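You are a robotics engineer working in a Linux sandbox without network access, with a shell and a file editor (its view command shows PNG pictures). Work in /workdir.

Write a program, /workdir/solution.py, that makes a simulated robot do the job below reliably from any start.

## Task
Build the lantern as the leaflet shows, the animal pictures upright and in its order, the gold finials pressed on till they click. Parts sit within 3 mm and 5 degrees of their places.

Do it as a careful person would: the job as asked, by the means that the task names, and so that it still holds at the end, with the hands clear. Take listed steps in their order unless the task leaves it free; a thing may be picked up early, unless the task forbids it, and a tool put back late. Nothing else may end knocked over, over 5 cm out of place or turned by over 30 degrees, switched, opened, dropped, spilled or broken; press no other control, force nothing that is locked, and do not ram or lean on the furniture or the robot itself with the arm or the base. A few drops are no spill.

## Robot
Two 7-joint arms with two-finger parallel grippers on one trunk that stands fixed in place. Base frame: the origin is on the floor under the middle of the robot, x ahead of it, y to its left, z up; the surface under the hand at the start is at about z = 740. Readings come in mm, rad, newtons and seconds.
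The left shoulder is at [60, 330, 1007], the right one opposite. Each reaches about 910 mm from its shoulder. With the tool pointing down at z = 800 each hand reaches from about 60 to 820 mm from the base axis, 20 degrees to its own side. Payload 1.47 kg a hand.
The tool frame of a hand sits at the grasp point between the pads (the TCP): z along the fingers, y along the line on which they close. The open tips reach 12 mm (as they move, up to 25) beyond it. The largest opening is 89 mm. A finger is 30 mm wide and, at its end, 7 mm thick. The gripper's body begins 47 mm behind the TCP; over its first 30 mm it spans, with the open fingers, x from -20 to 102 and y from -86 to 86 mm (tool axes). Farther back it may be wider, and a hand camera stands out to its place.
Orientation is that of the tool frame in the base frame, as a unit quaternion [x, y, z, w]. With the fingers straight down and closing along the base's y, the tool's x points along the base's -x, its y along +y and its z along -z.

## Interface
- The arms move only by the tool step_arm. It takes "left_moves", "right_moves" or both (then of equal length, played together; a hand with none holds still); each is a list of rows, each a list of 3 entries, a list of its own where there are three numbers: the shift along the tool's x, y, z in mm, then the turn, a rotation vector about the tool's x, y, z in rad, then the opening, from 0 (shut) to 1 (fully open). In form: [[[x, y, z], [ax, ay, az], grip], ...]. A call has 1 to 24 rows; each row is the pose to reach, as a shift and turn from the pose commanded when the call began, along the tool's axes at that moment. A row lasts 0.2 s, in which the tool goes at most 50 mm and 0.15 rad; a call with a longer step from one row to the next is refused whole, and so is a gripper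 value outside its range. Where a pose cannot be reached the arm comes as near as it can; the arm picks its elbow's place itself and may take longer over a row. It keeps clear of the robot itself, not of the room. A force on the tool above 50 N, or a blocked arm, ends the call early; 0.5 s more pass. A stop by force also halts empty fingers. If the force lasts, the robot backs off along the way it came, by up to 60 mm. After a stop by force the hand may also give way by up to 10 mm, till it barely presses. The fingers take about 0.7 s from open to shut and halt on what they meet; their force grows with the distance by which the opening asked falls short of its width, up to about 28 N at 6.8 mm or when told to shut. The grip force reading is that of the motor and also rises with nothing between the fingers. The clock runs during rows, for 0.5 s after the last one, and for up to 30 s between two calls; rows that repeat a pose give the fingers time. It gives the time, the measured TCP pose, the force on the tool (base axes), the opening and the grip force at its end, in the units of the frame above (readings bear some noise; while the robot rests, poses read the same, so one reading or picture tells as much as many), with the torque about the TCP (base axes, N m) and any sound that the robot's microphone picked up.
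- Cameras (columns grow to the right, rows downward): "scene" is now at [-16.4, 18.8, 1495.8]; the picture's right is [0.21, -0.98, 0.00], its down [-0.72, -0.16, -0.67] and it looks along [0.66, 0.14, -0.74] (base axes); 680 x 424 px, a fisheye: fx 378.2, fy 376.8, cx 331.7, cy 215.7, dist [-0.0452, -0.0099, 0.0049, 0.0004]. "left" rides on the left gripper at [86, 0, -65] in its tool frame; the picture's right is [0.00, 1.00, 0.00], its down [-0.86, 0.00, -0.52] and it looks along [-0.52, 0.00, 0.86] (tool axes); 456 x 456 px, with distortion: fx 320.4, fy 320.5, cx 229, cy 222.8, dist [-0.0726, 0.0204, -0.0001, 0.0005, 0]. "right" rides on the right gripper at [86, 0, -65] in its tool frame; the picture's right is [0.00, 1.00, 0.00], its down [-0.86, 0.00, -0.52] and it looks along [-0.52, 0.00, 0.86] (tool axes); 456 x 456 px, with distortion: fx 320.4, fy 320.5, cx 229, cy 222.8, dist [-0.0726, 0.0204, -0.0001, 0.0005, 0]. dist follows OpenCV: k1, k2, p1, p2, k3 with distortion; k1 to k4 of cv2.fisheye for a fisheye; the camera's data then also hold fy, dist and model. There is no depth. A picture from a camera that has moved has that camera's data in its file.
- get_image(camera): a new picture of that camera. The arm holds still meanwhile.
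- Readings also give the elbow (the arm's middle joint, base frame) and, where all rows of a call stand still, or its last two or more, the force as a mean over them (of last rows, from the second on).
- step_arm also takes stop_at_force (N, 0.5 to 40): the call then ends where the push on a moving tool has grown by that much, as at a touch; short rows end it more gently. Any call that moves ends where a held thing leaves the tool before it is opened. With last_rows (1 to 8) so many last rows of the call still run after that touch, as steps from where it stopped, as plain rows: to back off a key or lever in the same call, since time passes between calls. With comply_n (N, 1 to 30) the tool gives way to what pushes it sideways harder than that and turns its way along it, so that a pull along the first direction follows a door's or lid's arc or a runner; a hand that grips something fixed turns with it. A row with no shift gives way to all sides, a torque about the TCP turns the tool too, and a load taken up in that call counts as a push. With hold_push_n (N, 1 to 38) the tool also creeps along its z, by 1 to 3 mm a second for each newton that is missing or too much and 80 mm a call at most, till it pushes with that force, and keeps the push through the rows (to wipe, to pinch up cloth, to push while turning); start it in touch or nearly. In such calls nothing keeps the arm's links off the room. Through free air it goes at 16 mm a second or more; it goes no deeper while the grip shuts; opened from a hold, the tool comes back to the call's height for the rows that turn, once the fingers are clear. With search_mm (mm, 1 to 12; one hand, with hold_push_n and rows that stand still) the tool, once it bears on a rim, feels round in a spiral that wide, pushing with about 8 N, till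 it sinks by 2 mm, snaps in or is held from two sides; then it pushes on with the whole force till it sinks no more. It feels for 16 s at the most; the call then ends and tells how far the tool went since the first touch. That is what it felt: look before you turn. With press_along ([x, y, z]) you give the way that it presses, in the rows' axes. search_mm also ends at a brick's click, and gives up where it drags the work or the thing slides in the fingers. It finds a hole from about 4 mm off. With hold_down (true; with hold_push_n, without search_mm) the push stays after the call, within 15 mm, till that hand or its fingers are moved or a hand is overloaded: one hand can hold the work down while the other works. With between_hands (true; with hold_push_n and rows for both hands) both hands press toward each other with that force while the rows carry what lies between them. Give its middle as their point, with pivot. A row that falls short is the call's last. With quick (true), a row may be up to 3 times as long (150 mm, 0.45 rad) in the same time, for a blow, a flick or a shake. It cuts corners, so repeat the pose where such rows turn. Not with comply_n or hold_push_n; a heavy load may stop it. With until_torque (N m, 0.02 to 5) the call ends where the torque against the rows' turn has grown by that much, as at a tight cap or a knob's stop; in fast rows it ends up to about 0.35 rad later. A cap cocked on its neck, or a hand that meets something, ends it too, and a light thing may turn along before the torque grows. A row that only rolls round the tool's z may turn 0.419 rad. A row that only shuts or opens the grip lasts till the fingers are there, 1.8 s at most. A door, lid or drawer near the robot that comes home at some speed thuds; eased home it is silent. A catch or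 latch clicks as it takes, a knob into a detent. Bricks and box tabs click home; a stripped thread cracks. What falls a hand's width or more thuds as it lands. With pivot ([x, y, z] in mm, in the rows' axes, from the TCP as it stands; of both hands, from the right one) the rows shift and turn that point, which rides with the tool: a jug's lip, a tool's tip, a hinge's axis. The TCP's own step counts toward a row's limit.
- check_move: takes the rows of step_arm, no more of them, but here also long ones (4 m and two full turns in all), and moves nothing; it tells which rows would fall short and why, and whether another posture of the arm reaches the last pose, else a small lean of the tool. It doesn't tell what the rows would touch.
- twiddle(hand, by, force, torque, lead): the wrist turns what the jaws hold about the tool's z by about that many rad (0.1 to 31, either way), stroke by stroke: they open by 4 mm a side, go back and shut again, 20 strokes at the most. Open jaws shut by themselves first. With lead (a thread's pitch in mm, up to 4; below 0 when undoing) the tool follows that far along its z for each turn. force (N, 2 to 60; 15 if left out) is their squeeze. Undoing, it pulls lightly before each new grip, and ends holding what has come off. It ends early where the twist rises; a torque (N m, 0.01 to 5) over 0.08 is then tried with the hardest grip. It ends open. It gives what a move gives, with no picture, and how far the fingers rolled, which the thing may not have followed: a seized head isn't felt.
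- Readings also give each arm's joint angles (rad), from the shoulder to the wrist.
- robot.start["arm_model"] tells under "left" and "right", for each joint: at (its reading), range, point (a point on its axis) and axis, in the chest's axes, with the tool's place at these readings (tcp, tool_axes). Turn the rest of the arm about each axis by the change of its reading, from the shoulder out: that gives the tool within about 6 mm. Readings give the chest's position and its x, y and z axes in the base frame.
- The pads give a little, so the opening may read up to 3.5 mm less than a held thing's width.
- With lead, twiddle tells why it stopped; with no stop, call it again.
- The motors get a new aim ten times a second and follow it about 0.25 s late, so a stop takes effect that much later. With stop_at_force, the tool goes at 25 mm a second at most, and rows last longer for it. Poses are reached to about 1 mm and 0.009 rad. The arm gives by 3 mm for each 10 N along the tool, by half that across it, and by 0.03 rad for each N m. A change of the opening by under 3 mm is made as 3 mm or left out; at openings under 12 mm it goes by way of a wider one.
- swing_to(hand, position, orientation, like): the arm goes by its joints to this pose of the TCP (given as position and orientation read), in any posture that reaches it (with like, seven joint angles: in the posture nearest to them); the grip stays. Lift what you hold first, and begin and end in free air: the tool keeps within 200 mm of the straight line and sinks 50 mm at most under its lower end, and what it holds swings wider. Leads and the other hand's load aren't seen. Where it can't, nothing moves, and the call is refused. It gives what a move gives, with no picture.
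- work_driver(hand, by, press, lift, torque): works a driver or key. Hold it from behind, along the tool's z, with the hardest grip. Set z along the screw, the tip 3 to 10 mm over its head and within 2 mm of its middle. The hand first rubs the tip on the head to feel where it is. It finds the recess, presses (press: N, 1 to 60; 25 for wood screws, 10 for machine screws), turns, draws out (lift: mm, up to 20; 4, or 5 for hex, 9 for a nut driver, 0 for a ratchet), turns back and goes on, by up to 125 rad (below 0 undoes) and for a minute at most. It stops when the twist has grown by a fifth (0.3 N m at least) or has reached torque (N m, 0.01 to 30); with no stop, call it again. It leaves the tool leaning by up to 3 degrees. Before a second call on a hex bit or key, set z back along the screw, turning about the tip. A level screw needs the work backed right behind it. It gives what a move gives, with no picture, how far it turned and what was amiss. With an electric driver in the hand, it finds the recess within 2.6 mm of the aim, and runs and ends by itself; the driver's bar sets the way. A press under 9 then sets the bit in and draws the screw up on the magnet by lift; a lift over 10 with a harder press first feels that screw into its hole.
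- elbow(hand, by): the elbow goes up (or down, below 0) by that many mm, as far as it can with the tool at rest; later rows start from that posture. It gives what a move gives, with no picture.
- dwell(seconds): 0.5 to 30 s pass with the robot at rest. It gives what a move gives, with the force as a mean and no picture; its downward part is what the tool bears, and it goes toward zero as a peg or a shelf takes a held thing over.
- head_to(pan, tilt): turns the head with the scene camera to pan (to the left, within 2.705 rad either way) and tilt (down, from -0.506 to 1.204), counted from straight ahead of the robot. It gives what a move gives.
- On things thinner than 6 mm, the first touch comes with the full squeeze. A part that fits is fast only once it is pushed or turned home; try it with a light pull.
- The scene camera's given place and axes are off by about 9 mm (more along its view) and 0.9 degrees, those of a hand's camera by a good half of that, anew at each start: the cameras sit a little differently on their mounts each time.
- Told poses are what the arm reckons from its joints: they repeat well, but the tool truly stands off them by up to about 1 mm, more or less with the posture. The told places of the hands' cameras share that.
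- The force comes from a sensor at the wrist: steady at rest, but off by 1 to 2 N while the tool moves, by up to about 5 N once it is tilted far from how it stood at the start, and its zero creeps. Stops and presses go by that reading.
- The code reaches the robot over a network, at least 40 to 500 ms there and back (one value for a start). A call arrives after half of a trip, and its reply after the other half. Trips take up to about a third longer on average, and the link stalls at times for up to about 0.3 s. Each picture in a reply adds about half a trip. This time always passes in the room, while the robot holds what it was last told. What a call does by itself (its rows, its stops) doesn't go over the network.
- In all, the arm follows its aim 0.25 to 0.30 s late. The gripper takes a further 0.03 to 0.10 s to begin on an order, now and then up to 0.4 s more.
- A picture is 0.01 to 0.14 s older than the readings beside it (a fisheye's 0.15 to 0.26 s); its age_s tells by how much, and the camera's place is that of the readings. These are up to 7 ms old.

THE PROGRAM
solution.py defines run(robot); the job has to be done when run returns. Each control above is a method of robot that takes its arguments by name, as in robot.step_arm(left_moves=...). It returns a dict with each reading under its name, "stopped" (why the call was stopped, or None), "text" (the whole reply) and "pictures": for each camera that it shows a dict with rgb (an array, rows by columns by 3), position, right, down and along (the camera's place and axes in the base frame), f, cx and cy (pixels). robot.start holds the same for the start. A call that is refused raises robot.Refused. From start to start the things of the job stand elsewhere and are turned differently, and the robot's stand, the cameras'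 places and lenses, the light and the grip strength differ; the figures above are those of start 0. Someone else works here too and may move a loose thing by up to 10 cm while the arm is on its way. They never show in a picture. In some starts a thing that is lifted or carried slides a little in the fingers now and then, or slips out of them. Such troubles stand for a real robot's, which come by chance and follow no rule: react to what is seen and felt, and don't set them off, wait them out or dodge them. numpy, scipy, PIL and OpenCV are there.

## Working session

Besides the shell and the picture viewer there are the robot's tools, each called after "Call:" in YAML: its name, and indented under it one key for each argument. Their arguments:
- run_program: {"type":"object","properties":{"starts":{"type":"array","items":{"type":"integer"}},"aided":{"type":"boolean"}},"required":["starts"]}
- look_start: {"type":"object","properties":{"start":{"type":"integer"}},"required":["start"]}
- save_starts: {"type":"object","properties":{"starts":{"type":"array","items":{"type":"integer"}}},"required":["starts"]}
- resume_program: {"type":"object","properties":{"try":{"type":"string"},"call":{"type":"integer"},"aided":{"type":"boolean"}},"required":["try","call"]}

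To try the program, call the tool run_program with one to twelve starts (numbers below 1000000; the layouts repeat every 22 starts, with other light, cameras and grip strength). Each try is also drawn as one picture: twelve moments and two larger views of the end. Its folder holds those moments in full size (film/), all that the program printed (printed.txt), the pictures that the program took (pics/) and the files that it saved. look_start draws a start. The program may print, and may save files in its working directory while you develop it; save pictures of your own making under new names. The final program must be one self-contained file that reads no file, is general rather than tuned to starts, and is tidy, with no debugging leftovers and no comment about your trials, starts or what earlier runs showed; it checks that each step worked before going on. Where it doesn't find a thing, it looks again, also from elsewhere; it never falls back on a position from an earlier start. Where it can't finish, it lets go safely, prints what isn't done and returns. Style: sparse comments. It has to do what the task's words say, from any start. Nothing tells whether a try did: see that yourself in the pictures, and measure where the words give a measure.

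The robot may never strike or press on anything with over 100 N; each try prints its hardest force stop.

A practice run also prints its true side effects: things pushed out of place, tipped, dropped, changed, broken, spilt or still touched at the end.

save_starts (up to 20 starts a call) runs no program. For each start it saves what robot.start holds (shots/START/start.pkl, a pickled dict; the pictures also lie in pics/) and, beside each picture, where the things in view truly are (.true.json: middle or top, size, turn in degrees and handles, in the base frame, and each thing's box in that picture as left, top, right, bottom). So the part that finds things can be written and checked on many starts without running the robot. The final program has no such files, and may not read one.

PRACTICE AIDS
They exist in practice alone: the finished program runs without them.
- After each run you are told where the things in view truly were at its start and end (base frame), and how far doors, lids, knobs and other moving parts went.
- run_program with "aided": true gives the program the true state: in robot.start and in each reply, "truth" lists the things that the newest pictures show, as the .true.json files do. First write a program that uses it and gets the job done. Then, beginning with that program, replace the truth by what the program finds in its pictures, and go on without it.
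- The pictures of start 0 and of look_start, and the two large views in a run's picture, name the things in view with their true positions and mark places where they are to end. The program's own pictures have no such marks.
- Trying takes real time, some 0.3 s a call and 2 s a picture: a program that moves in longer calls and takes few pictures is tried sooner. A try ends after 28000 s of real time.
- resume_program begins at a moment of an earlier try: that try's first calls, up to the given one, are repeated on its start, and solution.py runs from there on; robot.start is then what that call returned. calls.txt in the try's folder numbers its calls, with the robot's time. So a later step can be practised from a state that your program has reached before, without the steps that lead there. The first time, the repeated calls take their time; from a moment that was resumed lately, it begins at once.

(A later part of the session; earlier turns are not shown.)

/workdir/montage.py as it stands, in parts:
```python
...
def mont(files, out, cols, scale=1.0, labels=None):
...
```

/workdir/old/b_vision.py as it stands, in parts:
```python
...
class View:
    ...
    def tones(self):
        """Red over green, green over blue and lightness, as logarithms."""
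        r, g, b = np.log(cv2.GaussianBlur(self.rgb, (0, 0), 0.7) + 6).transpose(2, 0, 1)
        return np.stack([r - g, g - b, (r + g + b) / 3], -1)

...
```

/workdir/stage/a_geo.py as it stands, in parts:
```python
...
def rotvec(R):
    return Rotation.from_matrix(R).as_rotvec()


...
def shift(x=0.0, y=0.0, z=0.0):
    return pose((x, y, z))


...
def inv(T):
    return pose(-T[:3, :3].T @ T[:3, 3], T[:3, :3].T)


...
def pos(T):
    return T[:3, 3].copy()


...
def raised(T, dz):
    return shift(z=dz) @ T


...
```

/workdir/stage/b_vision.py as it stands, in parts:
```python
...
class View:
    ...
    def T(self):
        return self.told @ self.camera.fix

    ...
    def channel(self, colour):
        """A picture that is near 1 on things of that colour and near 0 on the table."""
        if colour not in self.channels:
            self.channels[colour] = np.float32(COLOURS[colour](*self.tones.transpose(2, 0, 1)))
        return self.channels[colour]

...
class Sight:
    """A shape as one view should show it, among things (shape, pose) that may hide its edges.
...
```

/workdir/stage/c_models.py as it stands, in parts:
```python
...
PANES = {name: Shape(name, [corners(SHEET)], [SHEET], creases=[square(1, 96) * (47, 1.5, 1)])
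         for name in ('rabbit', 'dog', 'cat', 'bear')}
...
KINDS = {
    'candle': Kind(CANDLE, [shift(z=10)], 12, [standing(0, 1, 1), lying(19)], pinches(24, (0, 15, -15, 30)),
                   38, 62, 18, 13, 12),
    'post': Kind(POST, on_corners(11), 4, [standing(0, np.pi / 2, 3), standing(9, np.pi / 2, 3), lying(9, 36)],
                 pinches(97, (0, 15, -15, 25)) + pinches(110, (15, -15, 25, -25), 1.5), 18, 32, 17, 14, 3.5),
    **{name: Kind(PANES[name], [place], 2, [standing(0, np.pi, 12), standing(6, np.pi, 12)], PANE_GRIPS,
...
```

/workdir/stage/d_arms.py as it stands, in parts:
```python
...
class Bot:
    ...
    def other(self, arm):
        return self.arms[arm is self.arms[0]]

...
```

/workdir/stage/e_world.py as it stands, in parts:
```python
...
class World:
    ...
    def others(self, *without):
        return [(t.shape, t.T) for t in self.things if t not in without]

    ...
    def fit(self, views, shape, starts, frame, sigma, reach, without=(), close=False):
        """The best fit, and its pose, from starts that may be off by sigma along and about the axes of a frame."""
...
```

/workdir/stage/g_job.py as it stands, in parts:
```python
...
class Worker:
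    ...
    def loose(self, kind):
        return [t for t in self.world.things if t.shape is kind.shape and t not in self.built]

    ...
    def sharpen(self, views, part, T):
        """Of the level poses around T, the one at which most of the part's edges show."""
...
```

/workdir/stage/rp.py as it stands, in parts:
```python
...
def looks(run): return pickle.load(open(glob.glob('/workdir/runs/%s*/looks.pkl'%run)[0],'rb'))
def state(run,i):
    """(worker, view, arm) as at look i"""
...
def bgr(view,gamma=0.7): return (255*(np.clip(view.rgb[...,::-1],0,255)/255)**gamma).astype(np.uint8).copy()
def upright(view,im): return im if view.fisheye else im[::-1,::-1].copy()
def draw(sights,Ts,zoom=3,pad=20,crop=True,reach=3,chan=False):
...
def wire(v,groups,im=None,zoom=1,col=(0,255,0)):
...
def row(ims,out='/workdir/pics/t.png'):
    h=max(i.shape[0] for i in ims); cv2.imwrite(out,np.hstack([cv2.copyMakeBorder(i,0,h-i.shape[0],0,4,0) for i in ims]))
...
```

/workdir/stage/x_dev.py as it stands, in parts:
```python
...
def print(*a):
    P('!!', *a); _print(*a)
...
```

```bash
cd /workdir && for r in 4411 4415 4416; do echo "### $r"; awk '/^PLAN rail/{p=1} /^PLAN frame/{p=0} p' runs/037_start$r/log.txt | grep -B4 -A0 '!!\|^PLAN' | grep -v '^--' | grep 'PLAN\|!!\|FIT refine\|step_ . 1 \|step_ . 13' | cut -c1-150; done; echo; awk '/^PLAN post/{n++} n==1||n==2' runs/037_start4409/log.txt | grep -v '^   ' | cut -c1-140
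```

```text
### 4411
PLAN rail [491. -41.] -> [538. 151.] ['l0:0.0', 'l0:0.0'] 1s call 308 real 751
PLAN rail [ 484. -258.] -> [590.  99.] ['l1:0.6', 'l1:0.0'] 0s call 330 real 798
PLAN rail [ 818. -235.] -> [590. 203.] ['r2:1.0', 'r2:0.0'] 1s call 352 real 847
PLAN rail [790. -47.] -> [642. 150.] ['r4:1.5', 'r4:0.4'] 0s call 376 real 895
   383 step_ r 13 5 t754 [783.9 -53.2 769.8] F [ 2.4  1.3 -2.9] g 30.0  
   384 step_ r 1  t755 [784.3 -53.1 770.7] F [ 2.3  1.  -2.8] g 0.0  
   385 step_ r 1  t757 [784.3 -53.1 770.7] F [ 2.6  0.8 -2.6] g 30.0  
!! rail: the fingers missed it
PLAN rail [789. -46.] -> [642. 150.] ['r2:2.1', 'r2:0.5'] 0s call 386 real 909
   391 step_ r 13 5 t767 [782.8 -50.7 772.5] F [ 2.   0.7 -2.1] g 30.0  
   392 step_ r 1  t768 [782.8 -50.8 772.4] F [ 2.   0.8 -1.8] g 0.0  
   393 step_ r 1  t770 [782.8 -50.8 772.4] F [ 1.9  0.8 -1.9] g 30.0  
!! rail: the fingers missed it
PLAN rail [785. -46.] -> [642. 150.] ['r5:2.9', 'r5:0.5'] 0s call 394 real 918
   399 step_ r 13 5 t783 [782.4 -58.9 772.3] F [ 2.   0.8 -1.6] g 30.0  
   400 step_ r 1  t784 [782.5 -58.8 771.6] F [ 1.9  0.9 -1.6] g 0.0  
   401 step_ r 1  t786 [782.5 -58.8 771.7] F [ 2.2  0.8 -1.8] g 30.0  
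!! rail: the fingers missed it
PLAN rail [791.  34.] -> [642. 150.] ['r4:2.5', 'r4:0.4'] 1s call 409 real 941
### 4415
PLAN rail [ 523. -125.] -> [538. 100.] ['l0:0.0', 'l0:0.0'] 1s call 274 real 635
PLAN rail [427.  50.] -> [590.  48.] ['l0:0.0', 'l0:0.0'] 0s call 302 real 695
PLAN rail [ 584. -212.] -> [590. 152.] ['r1:0.6', 'r1:0.0'] 0s call 324 real 740
   332 step_ r 13 5 t605 [ 583.3 -215.1  770.9] F [ 0.6  0.4 -0.7] g 30.0  
   333 step_ r 1  t606 [ 583.2 -215.1  770.8] F [ 0.5  0.5 -0.8] g 0.0  
   334 step_ r 1  t608 [ 583.2 -215.1  770.8] F [ 0.5  0.4 -0.9] g 30.0  
!! rail: the fingers missed it
PLAN rail [ 584. -211.] -> [642. 100.] ['l1:0.8', 'l1:0.0'] 0s call 335 real 754
   343 step_ l 13 5 t624 [ 585.9 -200.8  770.5] F [-0.1 -0.6  0.3] g 30.0  
   344 step_ l 1  t625 [ 585.9 -200.7  770.5] F [ 0.  -0.6  0.2] g 0.0  
   345 step_ l 1  t626 [ 585.9 -200.8  770.6] F [ 0.1 -0.6  0.2] g 30.0  
!! rail: the fingers missed it
PLAN rail [ 587. -205.] -> [642. 100.] ['l2:1.7', 'l2:0.0'] 0s call 346 real 768
   351 step_ l 13 5 t636 [ 587.8 -202.9  772. ] F [ 0.1 -0.8  0.4] g 30.0  
   352 step_ l 1  t637 [ 587.9 -202.9  771.5] F [ 0.1 -0.8  0.2] g 0.0  
   353 step_ l 1  t639 [ 587.9 -202.9  771.5] F [ 0.1 -0.7  0.2] g 30.0  
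!! rail: the fingers missed it
PLAN rail [ 539. -132.] -> [642. 100.] ['l0:0.0', 'l0:0.0'] 0s call 370 real 796
PLAN rail [ 788. -174.] -> [590. 152.] ['r1:6.2', 'r1:0.0'] 0s call 396 real 847
### 4416
PLAN rail [390. 162.] -> [488. 101.] ['l0:0.0', 'l0:0.0'] 1s call 274 real 631
PLAN rail [523. -62.] -> [540.  48.] ['l0:0.0', 'l0:0.0'] 1s call 298 real 673
PLAN rail [399. -97.] -> [592. 100.] ['l0:0.0', 'l0:0.0'] 0s call 320 real 712
 FIT refine rail 0.88 172 moved [-0.5 -0.2 -0. ] deg [0.  0.  0.1] swell -0.04 
   326 step_ l 13 5 t594 [398.6 -98.3 787. ] F [-0.1  0.1 -0.6] g 29.9 STOP 
!! rail: the fingers met something on their way down
PLAN rail [398. -98.] -> [540. 152.] ['r0:0.0', 'r0:0.6'] 0s call 327 real 723
   332 step_ r 1  t607 [397.5 -98.1 843.5] F [-0.2  0.9 -0.2] g 29.9  
 FIT refine rail 0.00 0 moved [0. 0. 0.] deg [0. 0. 0.] swell 0.00 
 FIT refine rail 0.36 93 moved [ 0.2  0.1 -0. ] deg [ 0.   0.  -0.3] swell 0.00 
!! rail: it went astray
PLAN rail [336. -94.] -> [592. 100.] ['l0:0.0', 'l0:0.0'] 0s call 341 real 740
PLAN rail [ 852. -190.] -> [540. 152.] ['r1:6.4', 'r1:0.0'] 0s call 367 real 788
 FIT refine rail 0.93 145 moved [-0.3  0.1 -0. ] deg [ 0.   0.  -0.4] swell -0.10 
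   376 step_ r 13 5 t680 [ 843.2 -193.2  775.1] F [ 0.2  1.  -0.1] g 29.9 STOP 
!! rail: the fingers met something on their way down
PLAN rail [ 851. -191.] -> [540. 152.] ['r2:7.4', 'r2:0.0'] 1s call 377 real 800

PLAN post [741. 263.] -> [643. 201.] ['l0:0.3', 'l0:0.0'] 1s call 84 real 242
 look 21 left call 90
 FIT refine post 0.88 82 moved [-0.6 -1.  -0. ] deg [ 0.   0.  -0.7] swell -0.66 
 FIT refine post 0.77 110 moved [0.1 0.2 0. ] deg [0.  0.  0.8] swell 0.06 
 look 22 left call 99
 LANTERN 0.97 343 [ 0.1  0.3 -0. ] 0.08 deg swell -0.06 -> [590.6 149.7] -0.01
 LOWER post from 34 short 16.9 off [ 0.2 -0.6]
 look 23 left call 103
 SLID False [13.7 15.6] 
 MISSED [0. 0.] next [1.2 0. ]
 LOWER post from 17 short 17.0 off [0.3 1.2]
 MISSED [1.2 0. ] next [-1.2  0. ]
 LOWER post from 17 short 17.0 off [1.2 0.4]
 MISSED [-1.2  0. ] next [ 0.  -1.5]
 LOWER post from 17 short 16.9 off [0.5 1.1]
 MISSED [ 0.  -1.5] next [0.  1.5]
 LOWER post from 17 short 17.2 off [-0.2  0.8]
 MISSED [0.  1.5] next [-1.8 -1. ]
 LOWER post from 17 short 17.2 off [ 0.3 -1.3]
 MISSED [-1.8 -1. ] next [1.8 1. ]
 LOWER post from 17 short 16.9 off [-0.6 -1. ]
 MISSED [1.8 1. ] next [ 1.8 -1.2]
 LOWER post from 17 short 17.1 off [-0.6  0.1]
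 MISSED [ 1.8 -1.2] next [-1.8  1.2]
 LOWER post from 17 short 16.9 off [-0.   0.3]
 MISSED [-1.8  1.2] next [-3.  0.]
 LOWER post from 17 short 16.0 off [-0.2  0.2]
 MISSED [-3.  0.] next [3. 0.]
 LOWER post from 16 short 17.0 off [-0.5 -0.8]
 MISSED [3. 0.] next [0. 0.]
 LOWER post from 17 short 17.1 off [-0.7 -1. ]
 MISSED [0. 0.] next [1. 2.]
 LOWER post from 17 short 16.9 off [0.5 0.4]
 MISSED [1. 2.] next [-1. -2.]
 LOWER post from 17 short 17.0 off [ 0.3 -0.2]
 MISSED [-1. -2.] next [ 1. -2.]
 LOWER post from 17 short 16.9 off [ 0.2 -0. ]
 MISSED [ 1. -2.] next [-1.  2.]
 LOWER post from 17 short 17.3 off [0.7 0.2]
 MISSED [-1.  2.] next [-3.  -1.8]
 LOWER post from 17 short 15.9 off [-0.3 -0.1]
 MISSED [-3.  -1.8] next [3.  1.8]
 LOWER post from 16 short 17.0 off [-0.6 -0.4]
 MISSED [3.  1.8] next [-3.   1.5]
 LOWER post from 17 short 16.1 off [0.1 0.2]
 MISSED [-3.   1.5] next [ 3.  -1.5]
 LOWER post from 16 short 17.0 off [ 0.2 -0.2]
 MISSED [ 3.  -1.5] next [-1.5  0.2]
!! post: it does not go in
PLAN post [645. 200.] -> [643. 202.] ['l8:0.0', 'l8:0.0'] 0s call 142 real 391
 look 24 left call 145
 LANTERN 0.96 338 [ 0.2 -0.3 -0.1] -0.08 deg swell -0.09 -> [590.9 149.5] -0.09
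 LOWER post from 33 short 16.9 off [-0.4 -0.3]
 look 25 left call 149
 SLID False [13.  15.1] 
 MISSED [0. 0.] next [1.2 0. ]
 LOWER post from 17 short 17.2 off [-0.9 -0.2]
 MISSED [1.2 0. ] next [-1.2  0. ]
 LOWER post from 17 short 17.0 off [1.1 0.2]
 MISSED [-1.2  0. ] next [ 0.  -1.5]
 LOWER post from 17 short 17.0 off [ 1.1 -0.7]
 MISSED [ 0.  -1.5] next [0.  1.5]
 LOWER post from 17 short 16.9 off [ 0.5 -0.9]
 MISSED [0.  1.5] next [-1.8 -1. ]
 LOWER post from 17 short 16.9 off [ 0.8 -0.7]
 MISSED [-1.8 -1. ] next [1.8 1. ]
 LOWER post from 17 short 16.8 off [0.1 0.9]
 MISSED [1.8 1. ] next [ 1.8 -1.2]
 LOWER post from 17 short 17.0 off [ 0.6 -0.7]
 MISSED [ 1.8 -1.2] next [-1.8  1.2]
 LOWER post from 17 short 16.8 off [0.7 0.2]
 MISSED [-1.8  1.2] next [-3.  0.]
 LOWER post from 17 short 15.2 off [-0.1 -0.2]
 look 26 left call 172
 LANTERN 0.94 453 [-0.3 -0.2 -0.2] -0.00 deg swell 0.02 -> [590.6 149.2] -0.09
 FIT shows post 0.88 143 moved [-0.2 -0.1 -0. ] deg [-0.2 -0.3 -0.1] swell -0.18 
```

```bash
cd /workdir/stage && python3 - <<'EOF'
from rp import *
ims=[]
for i in (45,46,47,48,51,52):
    w,v,a=state('037_start4414',i); p=w.loose(KINDS['cat'])[0]
    ims.append(upright(v,wire(v,[(p.shape.blocks,p.T)])))
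for i in (46,48,52):
    w,v,a=state('037_start4414',i); ims.append(upright(v,cv2.cvtColor(np.uint8(np.clip(v.channel('cat')*170,0,255)),cv2.COLOR_GRAY2BGR)))
for i in (60,61,70):
    w,v,a=state('037_start4414',i); ims.append(upright(v,bgr(v)))
mont(ims,'/workdir/pics/t.png',4)
EOF
```

```text
(no output)
```

View /workdir/pics/t.png

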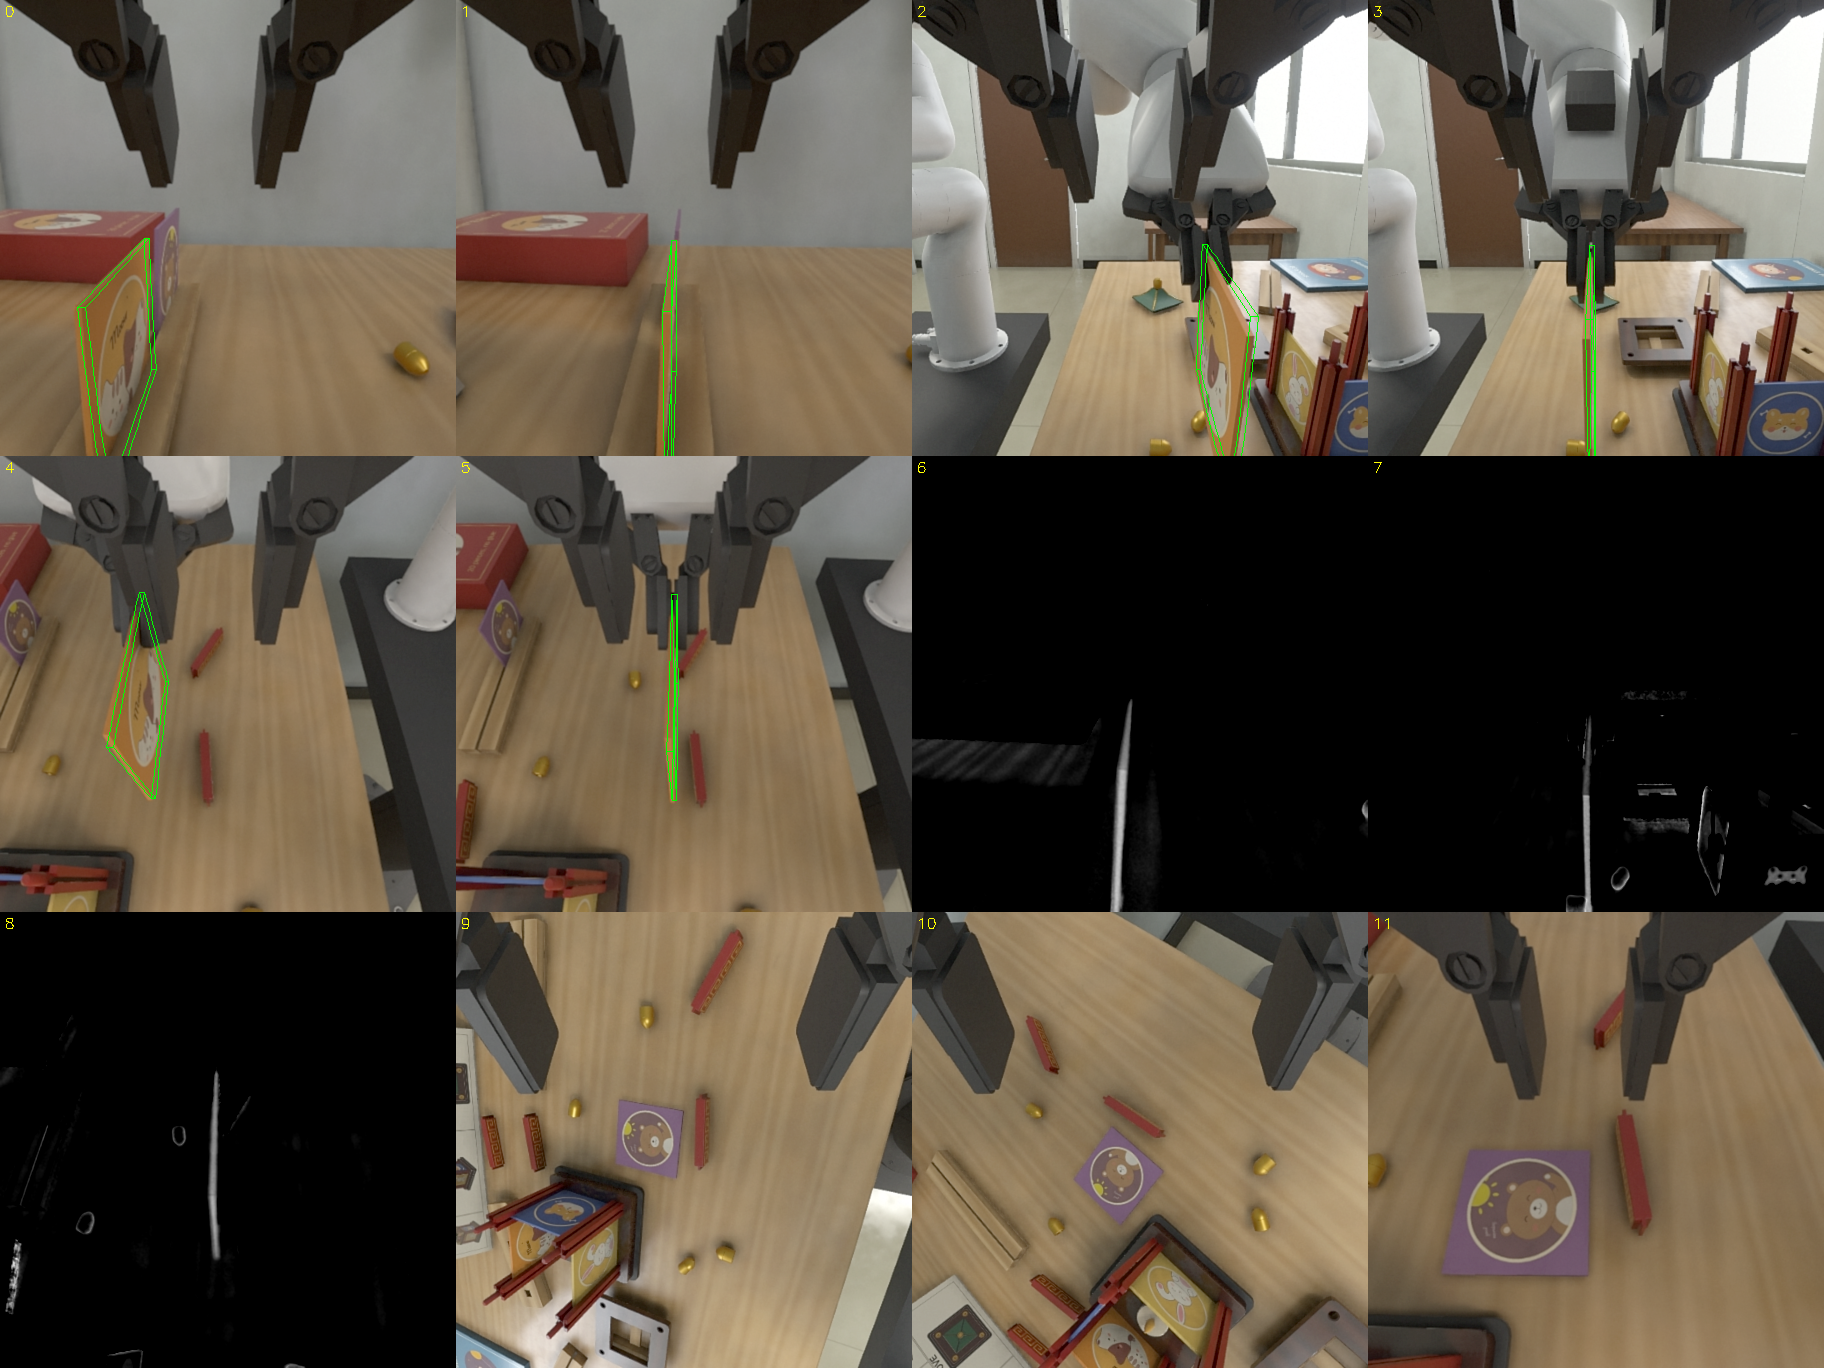

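```bash
cd /workdir && for r in 4411 4415; do awk '/^PLAN rail/{p=1} /^PLAN frame/{p=0} p' runs/037_start$r/log.txt | grep 'PLAN\|!!\|FIT refine' | cut -c1-110 | grep -B3 missed; done; cd stage; python3 - <<'EOF'
from rp import *
for idx in ((47,48),(49,50),(51,52)):
    w,v,a=state('037_start4414',idx[1]); views=[state('037_start4414',i)[1] for i in idx]; kind=KINDS['cat']; p=w.loose(kind)[0]; T=p.T; middle=shift(*kind.shape.middle)
    for sig in ((1.5,1.5,3,0.01,0.01,0.01),(2,1.5,3,0.01,0.08,0.02),(3,1.5,4,0.02,0.12,0.03)):
        f,S=w.world.fit(views,kind.shape,[raised(T,-z) for z in (0,7,14)],T@middle,sig,22,[p]); S=w.sharpen(views,p,S)
        f2,S2=w.world.fit(views,kind.shape,[S],T@middle,np.array(sig)/3,3,[p],True)
        D=inv(T@middle)@S2@middle; print(idx,'%.2f %.2f'%(f.score,f2.score),pos(D),np.degrees(rotvec(D[:3,:3])))
EOF
```

```text
PLAN rail [790. -47.] -> [642. 150.] ['r4:1.5', 'r4:0.4'] 0s call 376 real 895
 FIT refine rail 0.99 178 moved [-0.8  0.5 -0. ] deg [ 0.   0.  -0.6] swell -0.41 
 FIT refine rail 0.95 159 moved [-0.2  0.1 -0. ] deg [0.  0.  0.3] swell 0.00 
!! rail: the fingers missed it
PLAN rail [789. -46.] -> [642. 150.] ['r2:2.1', 'r2:0.5'] 0s call 386 real 909
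 FIT refine rail 0.00 0 moved [0. 0. 0.] deg [0. 0. 0.] swell 0.00 
 FIT refine rail 0.68 107 moved [ 0.3 -0.1 -0. ] deg [0. 0. 0.] swell 0.00 
!! rail: the fingers missed it
PLAN rail [785. -46.] -> [642. 150.] ['r5:2.9', 'r5:0.5'] 0s call 394 real 918
 FIT refine rail 0.00 0 moved [0. 0. 0.] deg [0. 0. 0.] swell 0.00 
 FIT refine rail 0.45 133 moved [-0.  -0.1 -0. ] deg [ 0.   0.  -0.1] swell 0.00 
!! rail: the fingers missed it
PLAN rail [ 584. -212.] -> [590. 152.] ['r1:0.6', 'r1:0.0'] 0s call 324 real 740
 FIT refine rail 0.92 164 moved [-0.2 -1.2 -0. ] deg [ 0.   0.  -0.1] swell -0.37 
 FIT refine rail 1.00 181 moved [-0.  -0.3 -0. ] deg [ 0.   0.  -0.1] swell -0.01 
!! rail: the fingers missed it
PLAN rail [ 584. -211.] -> [642. 100.] ['l1:0.8', 'l1:0.0'] 0s call 335 real 754
 FIT refine rail 0.00 0 moved [0. 0. 0.] deg [0. 0. 0.] swell 0.00 
 FIT refine rail 0.41 71 moved [-0.2  0.   0. ] deg [0.  0.  0.6] swell 0.00 
!! rail: the fingers missed it
PLAN rail [ 587. -205.] -> [642. 100.] ['l2:1.7', 'l2:0.0'] 0s call 346 real 768
 FIT refine rail 0.00 0 moved [0. 0. 0.] deg [0. 0. 0.] swell 0.00 
 FIT refine rail 0.48 64 moved [-0.1  0.1  0. ] deg [ 0.   0.  -0.6] swell 0.00 
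!! rail: the fingers missed it
(47, 48) 0.48 0.40 [-2.7  3.3 -5.9] [ 0.2 -0.3  2.7]
(47, 48) 0.64 0.55 [10.9  2.7 -6.2] [ 0.2 -6.3  1.4]
(47, 48) 0.56 0.41 [ 3.4  3.6 -7.6] [-0.2 -4.7  3. ]
(49, 50) 0.46 0.46 [ 1.3  3.9 -4.5] [ 0.  -0.2  2.9]
(49, 50) 0.55 0.47 [ 3.3  3.9 -7.6] [-0.1 -4.5  3.1]
(49, 50) 0.53 0.47 [ 3.2  4.  -7.5] [-0.1 -4.7  3.2]
(51, 52) 0.66 0.58 [  1.4   2.  -12.4] [1.1 0.5 0.1]
(51, 52) 0.75 0.92 [0.6 1.2 1.5] [ 0.3  4.  -0.2]
(51, 52) 0.75 0.92 [0.5 1.2 1.6] [ 0.3  3.9 -0.1]
```

```bash
cd /workdir/stage; python3 - <<'EOF'
from rp import *
idx=(47,48)
w,v,a=state('037_start4414',idx[1]); views=[state('037_start4414',i)[1] for i in idx]; kind=KINDS['cat']; p=w.loose(kind)[0]; T=p.T; middle=shift(*kind.shape.middle)
ims=[]
for sig in ((2,1.5,3,0.01,0.08,0.02),):
    f,S=w.world.fit(views,kind.shape,[raised(T,-z) for z in (0,7,14)],T@middle,sig,22,[p])
    for v in views:
        ims.append(draw([Sight(v,kind.shape,w.world.others(p))],[S],zoom=3,pad=25))
        ims.append(draw([Sight(v,kind.shape,w.world.others(p))],[S],zoom=3,pad=25,chan=True))
        ims.append(draw([Sight(v,kind.shape,w.world.others(p))],[T],zoom=3,pad=25))
row(ims)
print(views[0].camera.wood,np.median(views[0].tones[380:450,:,:].reshape(-1,3),0))
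EOF
```

```text
[0.2 0.4 4.7] [-0.2 -0.3 -0.6]
```

View /workdir/pics/t.png

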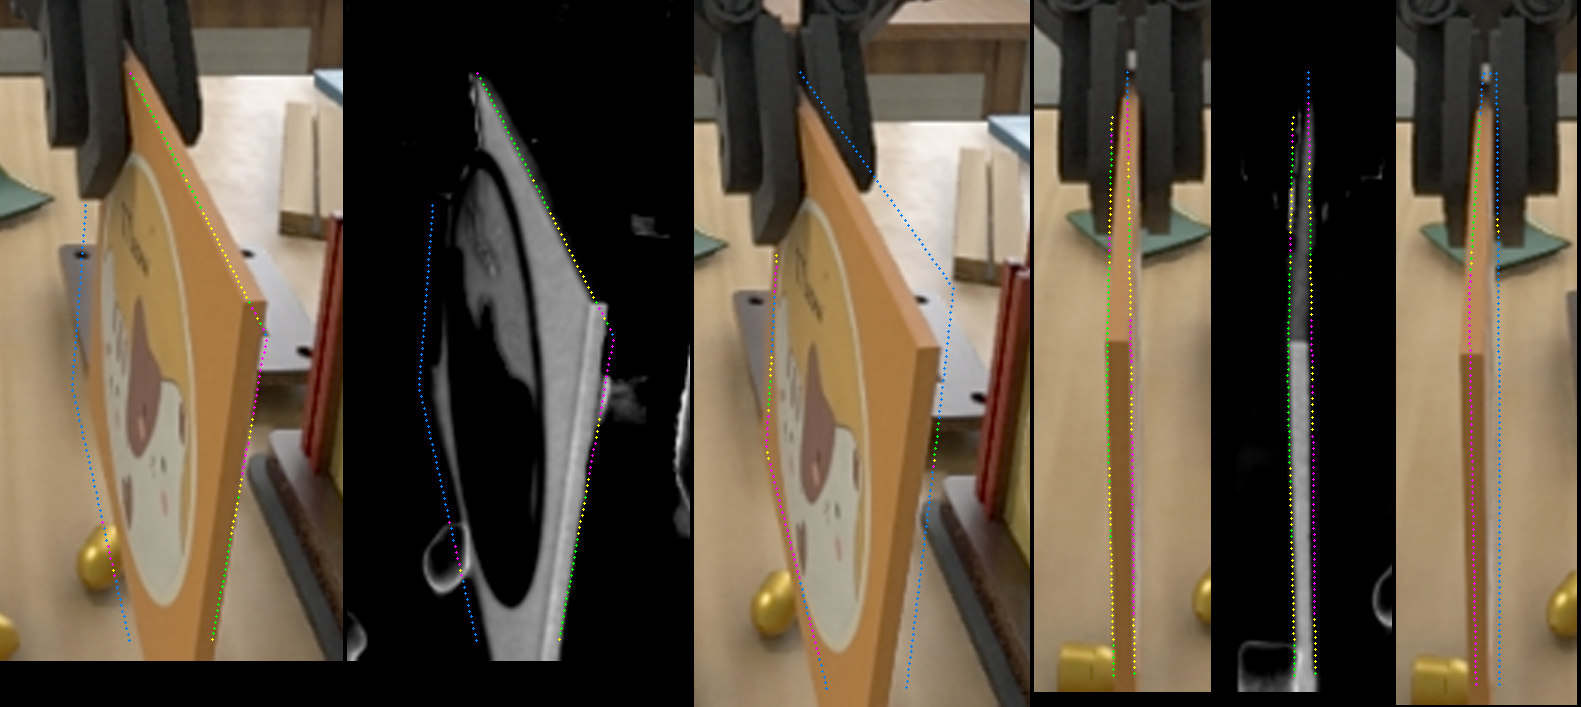

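```bash
cd /workdir/stage; cat > t19.py <<'EOF'
from rp import *
import re
cases=[]
for d in sorted(glob.glob('/workdir/runs/03[2367]*')):
    run=d.split('/')[-1]; L=looks(run)
    for i,e in enumerate(L):
        if e['cam']=='scene': continue
        k=['left','right'].index(e['cam']); h=e['held'][1-k]
        if h is not None and e['held'][k] is None:
            if cases and cases[-1][0]==run and cases[-1][1][-1]==i-1 and len(cases[-1][1])==1 and e['things'][h][0] in PANES: cases[-1][1].append(i)
            else: cases.append((run,[i],e['things'][h][0]))
for run,idx,name in cases:
    w,v,a=state(run,idx[-1]); views=[state(run,i)[1] for i in idx]; kind=KINDS[name]; p=w.bot.other(a).part; T=p.T; middle=shift(*kind.shape.middle); o=[]
    for sig,zs,reach in (((1.5,1.5,3,0.01,0.01,0.01),(0,7,14),22),((2,1.5,3,0.01,0.06,0.015),(0,7,14),22),((2,1.5,3,0.01,0.06,0.015),(0,4,8,12),10),((2,1.5,3,0.01,0.06,0.015),(0,4,8,12),15)):
        f,S=w.world.fit(views,kind.shape,[raised(T,-z) for z in zs],T@middle,sig,reach,[p]); S=w.sharpen(views,p,S)
        f2,S2=w.world.fit(views,kind.shape,[S],T@middle,np.array(sig)/3,3,[p],True)
        D=inv(T@middle)@S2@middle; o.append('%.2f %.2f %s %.0f'%(f.score,f2.score,np.rint(pos(D)).astype(int).tolist(),np.degrees(rotvec(D[:3,:3]))[1]))
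    print(run[:3],run[9:],name,' | '.join(o),flush=True)
EOF
python3 t19.py
```

```text
033 2204 bear 0.74 0.80 [1, 0, -4] -1 | 0.78 0.93 [1, 0, -3] -3 | 0.78 0.94 [1, 0, -3] -3 | 0.78 0.94 [1, 0, -3] -3
033 2210 bear 0.92 0.98 [2, 0, -1] 0 | 0.92 0.98 [2, 0, -1] -0 | 0.92 0.98 [2, 0, -1] -0 | 0.92 0.98 [2, 0, -1] -0
036 0 candle 0.71 0.68 [2, 0, -3] 0 | 0.96 0.86 [1, 0, -1] 9 | 0.96 0.86 [1, 0, -1] 9 | 0.96 0.86 [1, 0, -1] 9
036 0 post 0.85 0.94 [0, 0, -3] -0 | 0.87 0.94 [0, 0, -3] -0 | 0.86 0.94 [0, 0, -3] -0 | 0.86 0.93 [0, 0, -3] -0
036 0 post 0.89 0.87 [-2, 0, -4] 1 | 0.87 0.92 [-1, 0, -3] 1 | 0.88 0.90 [-1, 0, -4] 1 | 0.88 0.89 [-1, 0, -4] 1
036 0 rail 1.00 0.98 [1, 0, -1] -0 | 1.00 1.00 [1, 0, -2] -2 | 1.00 1.00 [1, 0, -2] -2 | 1.00 1.00 [1, 0, -2] -2
036 0 rail 0.93 0.97 [1, 0, -1] -0 | 0.93 1.00 [1, 0, -2] -2 | 0.93 1.00 [1, 0, -2] -2 | 0.93 1.00 [1, 0, -2] -2
036 17 post 0.85 0.87 [-3, 0, -5] 1 | 0.84 0.84 [-4, 0, -7] 0 | 0.85 0.88 [-2, 0, -4] 1 | 0.85 0.88 [-2, 0, -4] 1
036 17 post 0.91 0.85 [-8, 0, -3] 0 | 0.93 0.89 [-9, 0, -4] 0 | 0.86 0.69 [-6, 0, 0] 1 | 0.91 0.77 [-8, 0, -2] 0
036 17 rail 0.99 0.97 [-1, -1, -2] 0 | 1.00 0.75 [-2, -1, -5] 4 | 1.00 0.81 [-1, -1, -4] 4 | 1.00 0.88 [-1, -1, -4] 3
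037 4409 cat 0.89 0.58 [4, 0, -1] 0 | 0.89 0.57 [3, 0, -1] -0 | 0.89 0.57 [3, 0, -1] 0 | 0.89 0.57 [3, 0, -1] 0
037 4409 cat 0.83 0.94 [5, 1, 1] 0 | 0.83 0.94 [5, 1, 1] 1 | 0.82 0.92 [5, 1, 1] 1 | 0.83 0.93 [5, 1, 1] 1
037 4409 bear 0.92 0.95 [2, 1, 1] 0 | 0.92 0.95 [2, 1, 2] -0 | 0.92 0.95 [2, 1, 1] -0 | 0.92 0.95 [2, 1, 1] -0
037 4411 cat 0.94 0.94 [0, 1, 0] 0 | 0.94 0.97 [1, 1, 0] -0 | 0.94 0.96 [1, 1, 0] -0 | 0.94 0.96 [1, 1, 0] -0
037 4411 bear 0.93 0.97 [2, 1, 1] -0 | 0.93 0.97 [2, 1, 1] -0 | 0.94 0.99 [2, 1, 1] 0 | 0.94 1.00 [2, 1, 1] 0
037 4414 cat 0.48 0.40 [-3, 3, -6] -0 | 0.56 0.42 [3, 4, -7] -5 | 0.62 0.67 [2, 1, -5] -3 | 0.56 0.42 [3, 4, -7] -5
037 4414 cat 0.46 0.46 [1, 4, -4] -0 | 0.53 0.49 [3, 4, -8] -4 | 0.64 0.60 [2, 3, -1] -2 | 0.53 0.51 [3, 4, -8] -4
037 4414 cat 0.66 0.58 [1, 2, -12] 1 | 0.75 0.92 [1, 1, 2] 4 | 0.77 0.72 [1, 2, -6] 3 | 0.76 0.92 [1, 1, 1] 4
037 4414 bear 0.80 0.89 [1, 1, 0] -0 | 0.80 0.90 [1, 1, 0] -0 | 0.80 0.90 [1, 1, 0] -0 | 0.80 0.90 [1, 1, 0] -0
```

```bash
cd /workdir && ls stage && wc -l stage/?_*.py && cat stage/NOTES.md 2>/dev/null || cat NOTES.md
```

```text
a_geo.py
b_vision.py
c_models.py
d_arms.py
e_world.py
ed.py
exp1.py
exp2.py
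exp3.py
exp4.py
exp5.py
f_plan.py
g_job.py
rp.py
t1.py
t10.py
t11.py
t12.py
t13.py
t14.py
t15.py
t16.py
t17.py
t18.py
t19.py
t2.py
t3.py
t4.py
t5.py
t6.py
t7.py
t8.py
t9.py
x_dev.py
  191 stage/a_geo.py
  347 stage/b_vision.py
  220 stage/c_models.py
  165 stage/d_arms.py
  124 stage/e_world.py
  215 stage/f_plan.py
  550 stage/g_job.py
  129 stage/x_dev.py
 1941 total
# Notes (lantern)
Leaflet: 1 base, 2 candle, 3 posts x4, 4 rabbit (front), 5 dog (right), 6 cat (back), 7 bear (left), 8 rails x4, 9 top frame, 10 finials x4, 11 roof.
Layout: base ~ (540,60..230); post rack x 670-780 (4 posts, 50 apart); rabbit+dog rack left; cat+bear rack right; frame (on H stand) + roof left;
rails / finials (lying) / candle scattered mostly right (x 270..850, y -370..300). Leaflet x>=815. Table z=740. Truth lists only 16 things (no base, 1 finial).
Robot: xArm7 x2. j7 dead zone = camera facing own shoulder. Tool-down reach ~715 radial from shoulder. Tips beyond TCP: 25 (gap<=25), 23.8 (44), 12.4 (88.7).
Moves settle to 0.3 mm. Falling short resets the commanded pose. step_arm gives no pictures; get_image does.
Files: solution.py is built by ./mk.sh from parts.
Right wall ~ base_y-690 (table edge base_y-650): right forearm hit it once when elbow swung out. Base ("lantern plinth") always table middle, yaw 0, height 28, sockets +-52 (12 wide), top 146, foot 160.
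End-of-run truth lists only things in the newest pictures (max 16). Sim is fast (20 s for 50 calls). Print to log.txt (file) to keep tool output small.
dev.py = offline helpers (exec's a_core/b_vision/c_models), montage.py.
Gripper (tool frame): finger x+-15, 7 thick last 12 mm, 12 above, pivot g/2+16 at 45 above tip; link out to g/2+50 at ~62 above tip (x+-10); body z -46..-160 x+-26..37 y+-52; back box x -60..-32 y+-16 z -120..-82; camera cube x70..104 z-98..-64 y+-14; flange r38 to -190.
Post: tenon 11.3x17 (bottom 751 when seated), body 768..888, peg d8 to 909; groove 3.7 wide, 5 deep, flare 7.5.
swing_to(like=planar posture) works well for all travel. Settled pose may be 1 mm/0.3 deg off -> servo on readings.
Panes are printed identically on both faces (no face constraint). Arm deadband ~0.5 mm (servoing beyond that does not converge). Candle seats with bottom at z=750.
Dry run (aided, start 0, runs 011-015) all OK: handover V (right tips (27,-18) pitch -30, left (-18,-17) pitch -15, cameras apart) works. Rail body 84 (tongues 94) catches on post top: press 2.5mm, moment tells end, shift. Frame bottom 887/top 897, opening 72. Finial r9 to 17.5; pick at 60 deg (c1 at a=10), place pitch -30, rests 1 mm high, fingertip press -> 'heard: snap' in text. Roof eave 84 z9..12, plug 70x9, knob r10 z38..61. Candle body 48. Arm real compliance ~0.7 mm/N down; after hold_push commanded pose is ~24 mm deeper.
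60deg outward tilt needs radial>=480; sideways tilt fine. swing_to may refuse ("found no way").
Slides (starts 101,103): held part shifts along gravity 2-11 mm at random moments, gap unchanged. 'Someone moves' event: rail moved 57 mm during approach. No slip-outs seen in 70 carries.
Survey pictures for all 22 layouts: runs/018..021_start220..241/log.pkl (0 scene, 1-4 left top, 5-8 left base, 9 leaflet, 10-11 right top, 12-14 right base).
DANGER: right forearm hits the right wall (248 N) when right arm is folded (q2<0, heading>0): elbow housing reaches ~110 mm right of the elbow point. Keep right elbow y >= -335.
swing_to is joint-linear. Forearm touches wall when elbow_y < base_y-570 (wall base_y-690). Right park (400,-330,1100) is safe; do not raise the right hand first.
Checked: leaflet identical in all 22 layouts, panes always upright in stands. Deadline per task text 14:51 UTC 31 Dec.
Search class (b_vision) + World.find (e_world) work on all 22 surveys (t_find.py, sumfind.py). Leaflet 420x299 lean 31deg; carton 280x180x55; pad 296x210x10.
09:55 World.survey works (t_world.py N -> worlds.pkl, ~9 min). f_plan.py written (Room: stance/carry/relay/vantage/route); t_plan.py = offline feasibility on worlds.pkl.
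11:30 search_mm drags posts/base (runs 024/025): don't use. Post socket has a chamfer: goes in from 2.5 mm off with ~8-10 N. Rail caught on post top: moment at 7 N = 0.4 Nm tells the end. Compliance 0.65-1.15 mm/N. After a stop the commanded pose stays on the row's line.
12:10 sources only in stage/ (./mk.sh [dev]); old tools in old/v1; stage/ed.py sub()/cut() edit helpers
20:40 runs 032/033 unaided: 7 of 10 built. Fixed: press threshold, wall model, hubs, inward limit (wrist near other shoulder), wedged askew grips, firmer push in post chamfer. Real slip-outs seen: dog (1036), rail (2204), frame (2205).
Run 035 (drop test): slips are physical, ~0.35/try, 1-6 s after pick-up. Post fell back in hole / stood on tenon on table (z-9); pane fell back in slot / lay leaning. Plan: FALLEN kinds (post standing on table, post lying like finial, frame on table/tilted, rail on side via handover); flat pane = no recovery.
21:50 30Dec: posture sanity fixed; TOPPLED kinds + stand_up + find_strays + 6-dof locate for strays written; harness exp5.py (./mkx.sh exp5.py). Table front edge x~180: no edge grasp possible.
```

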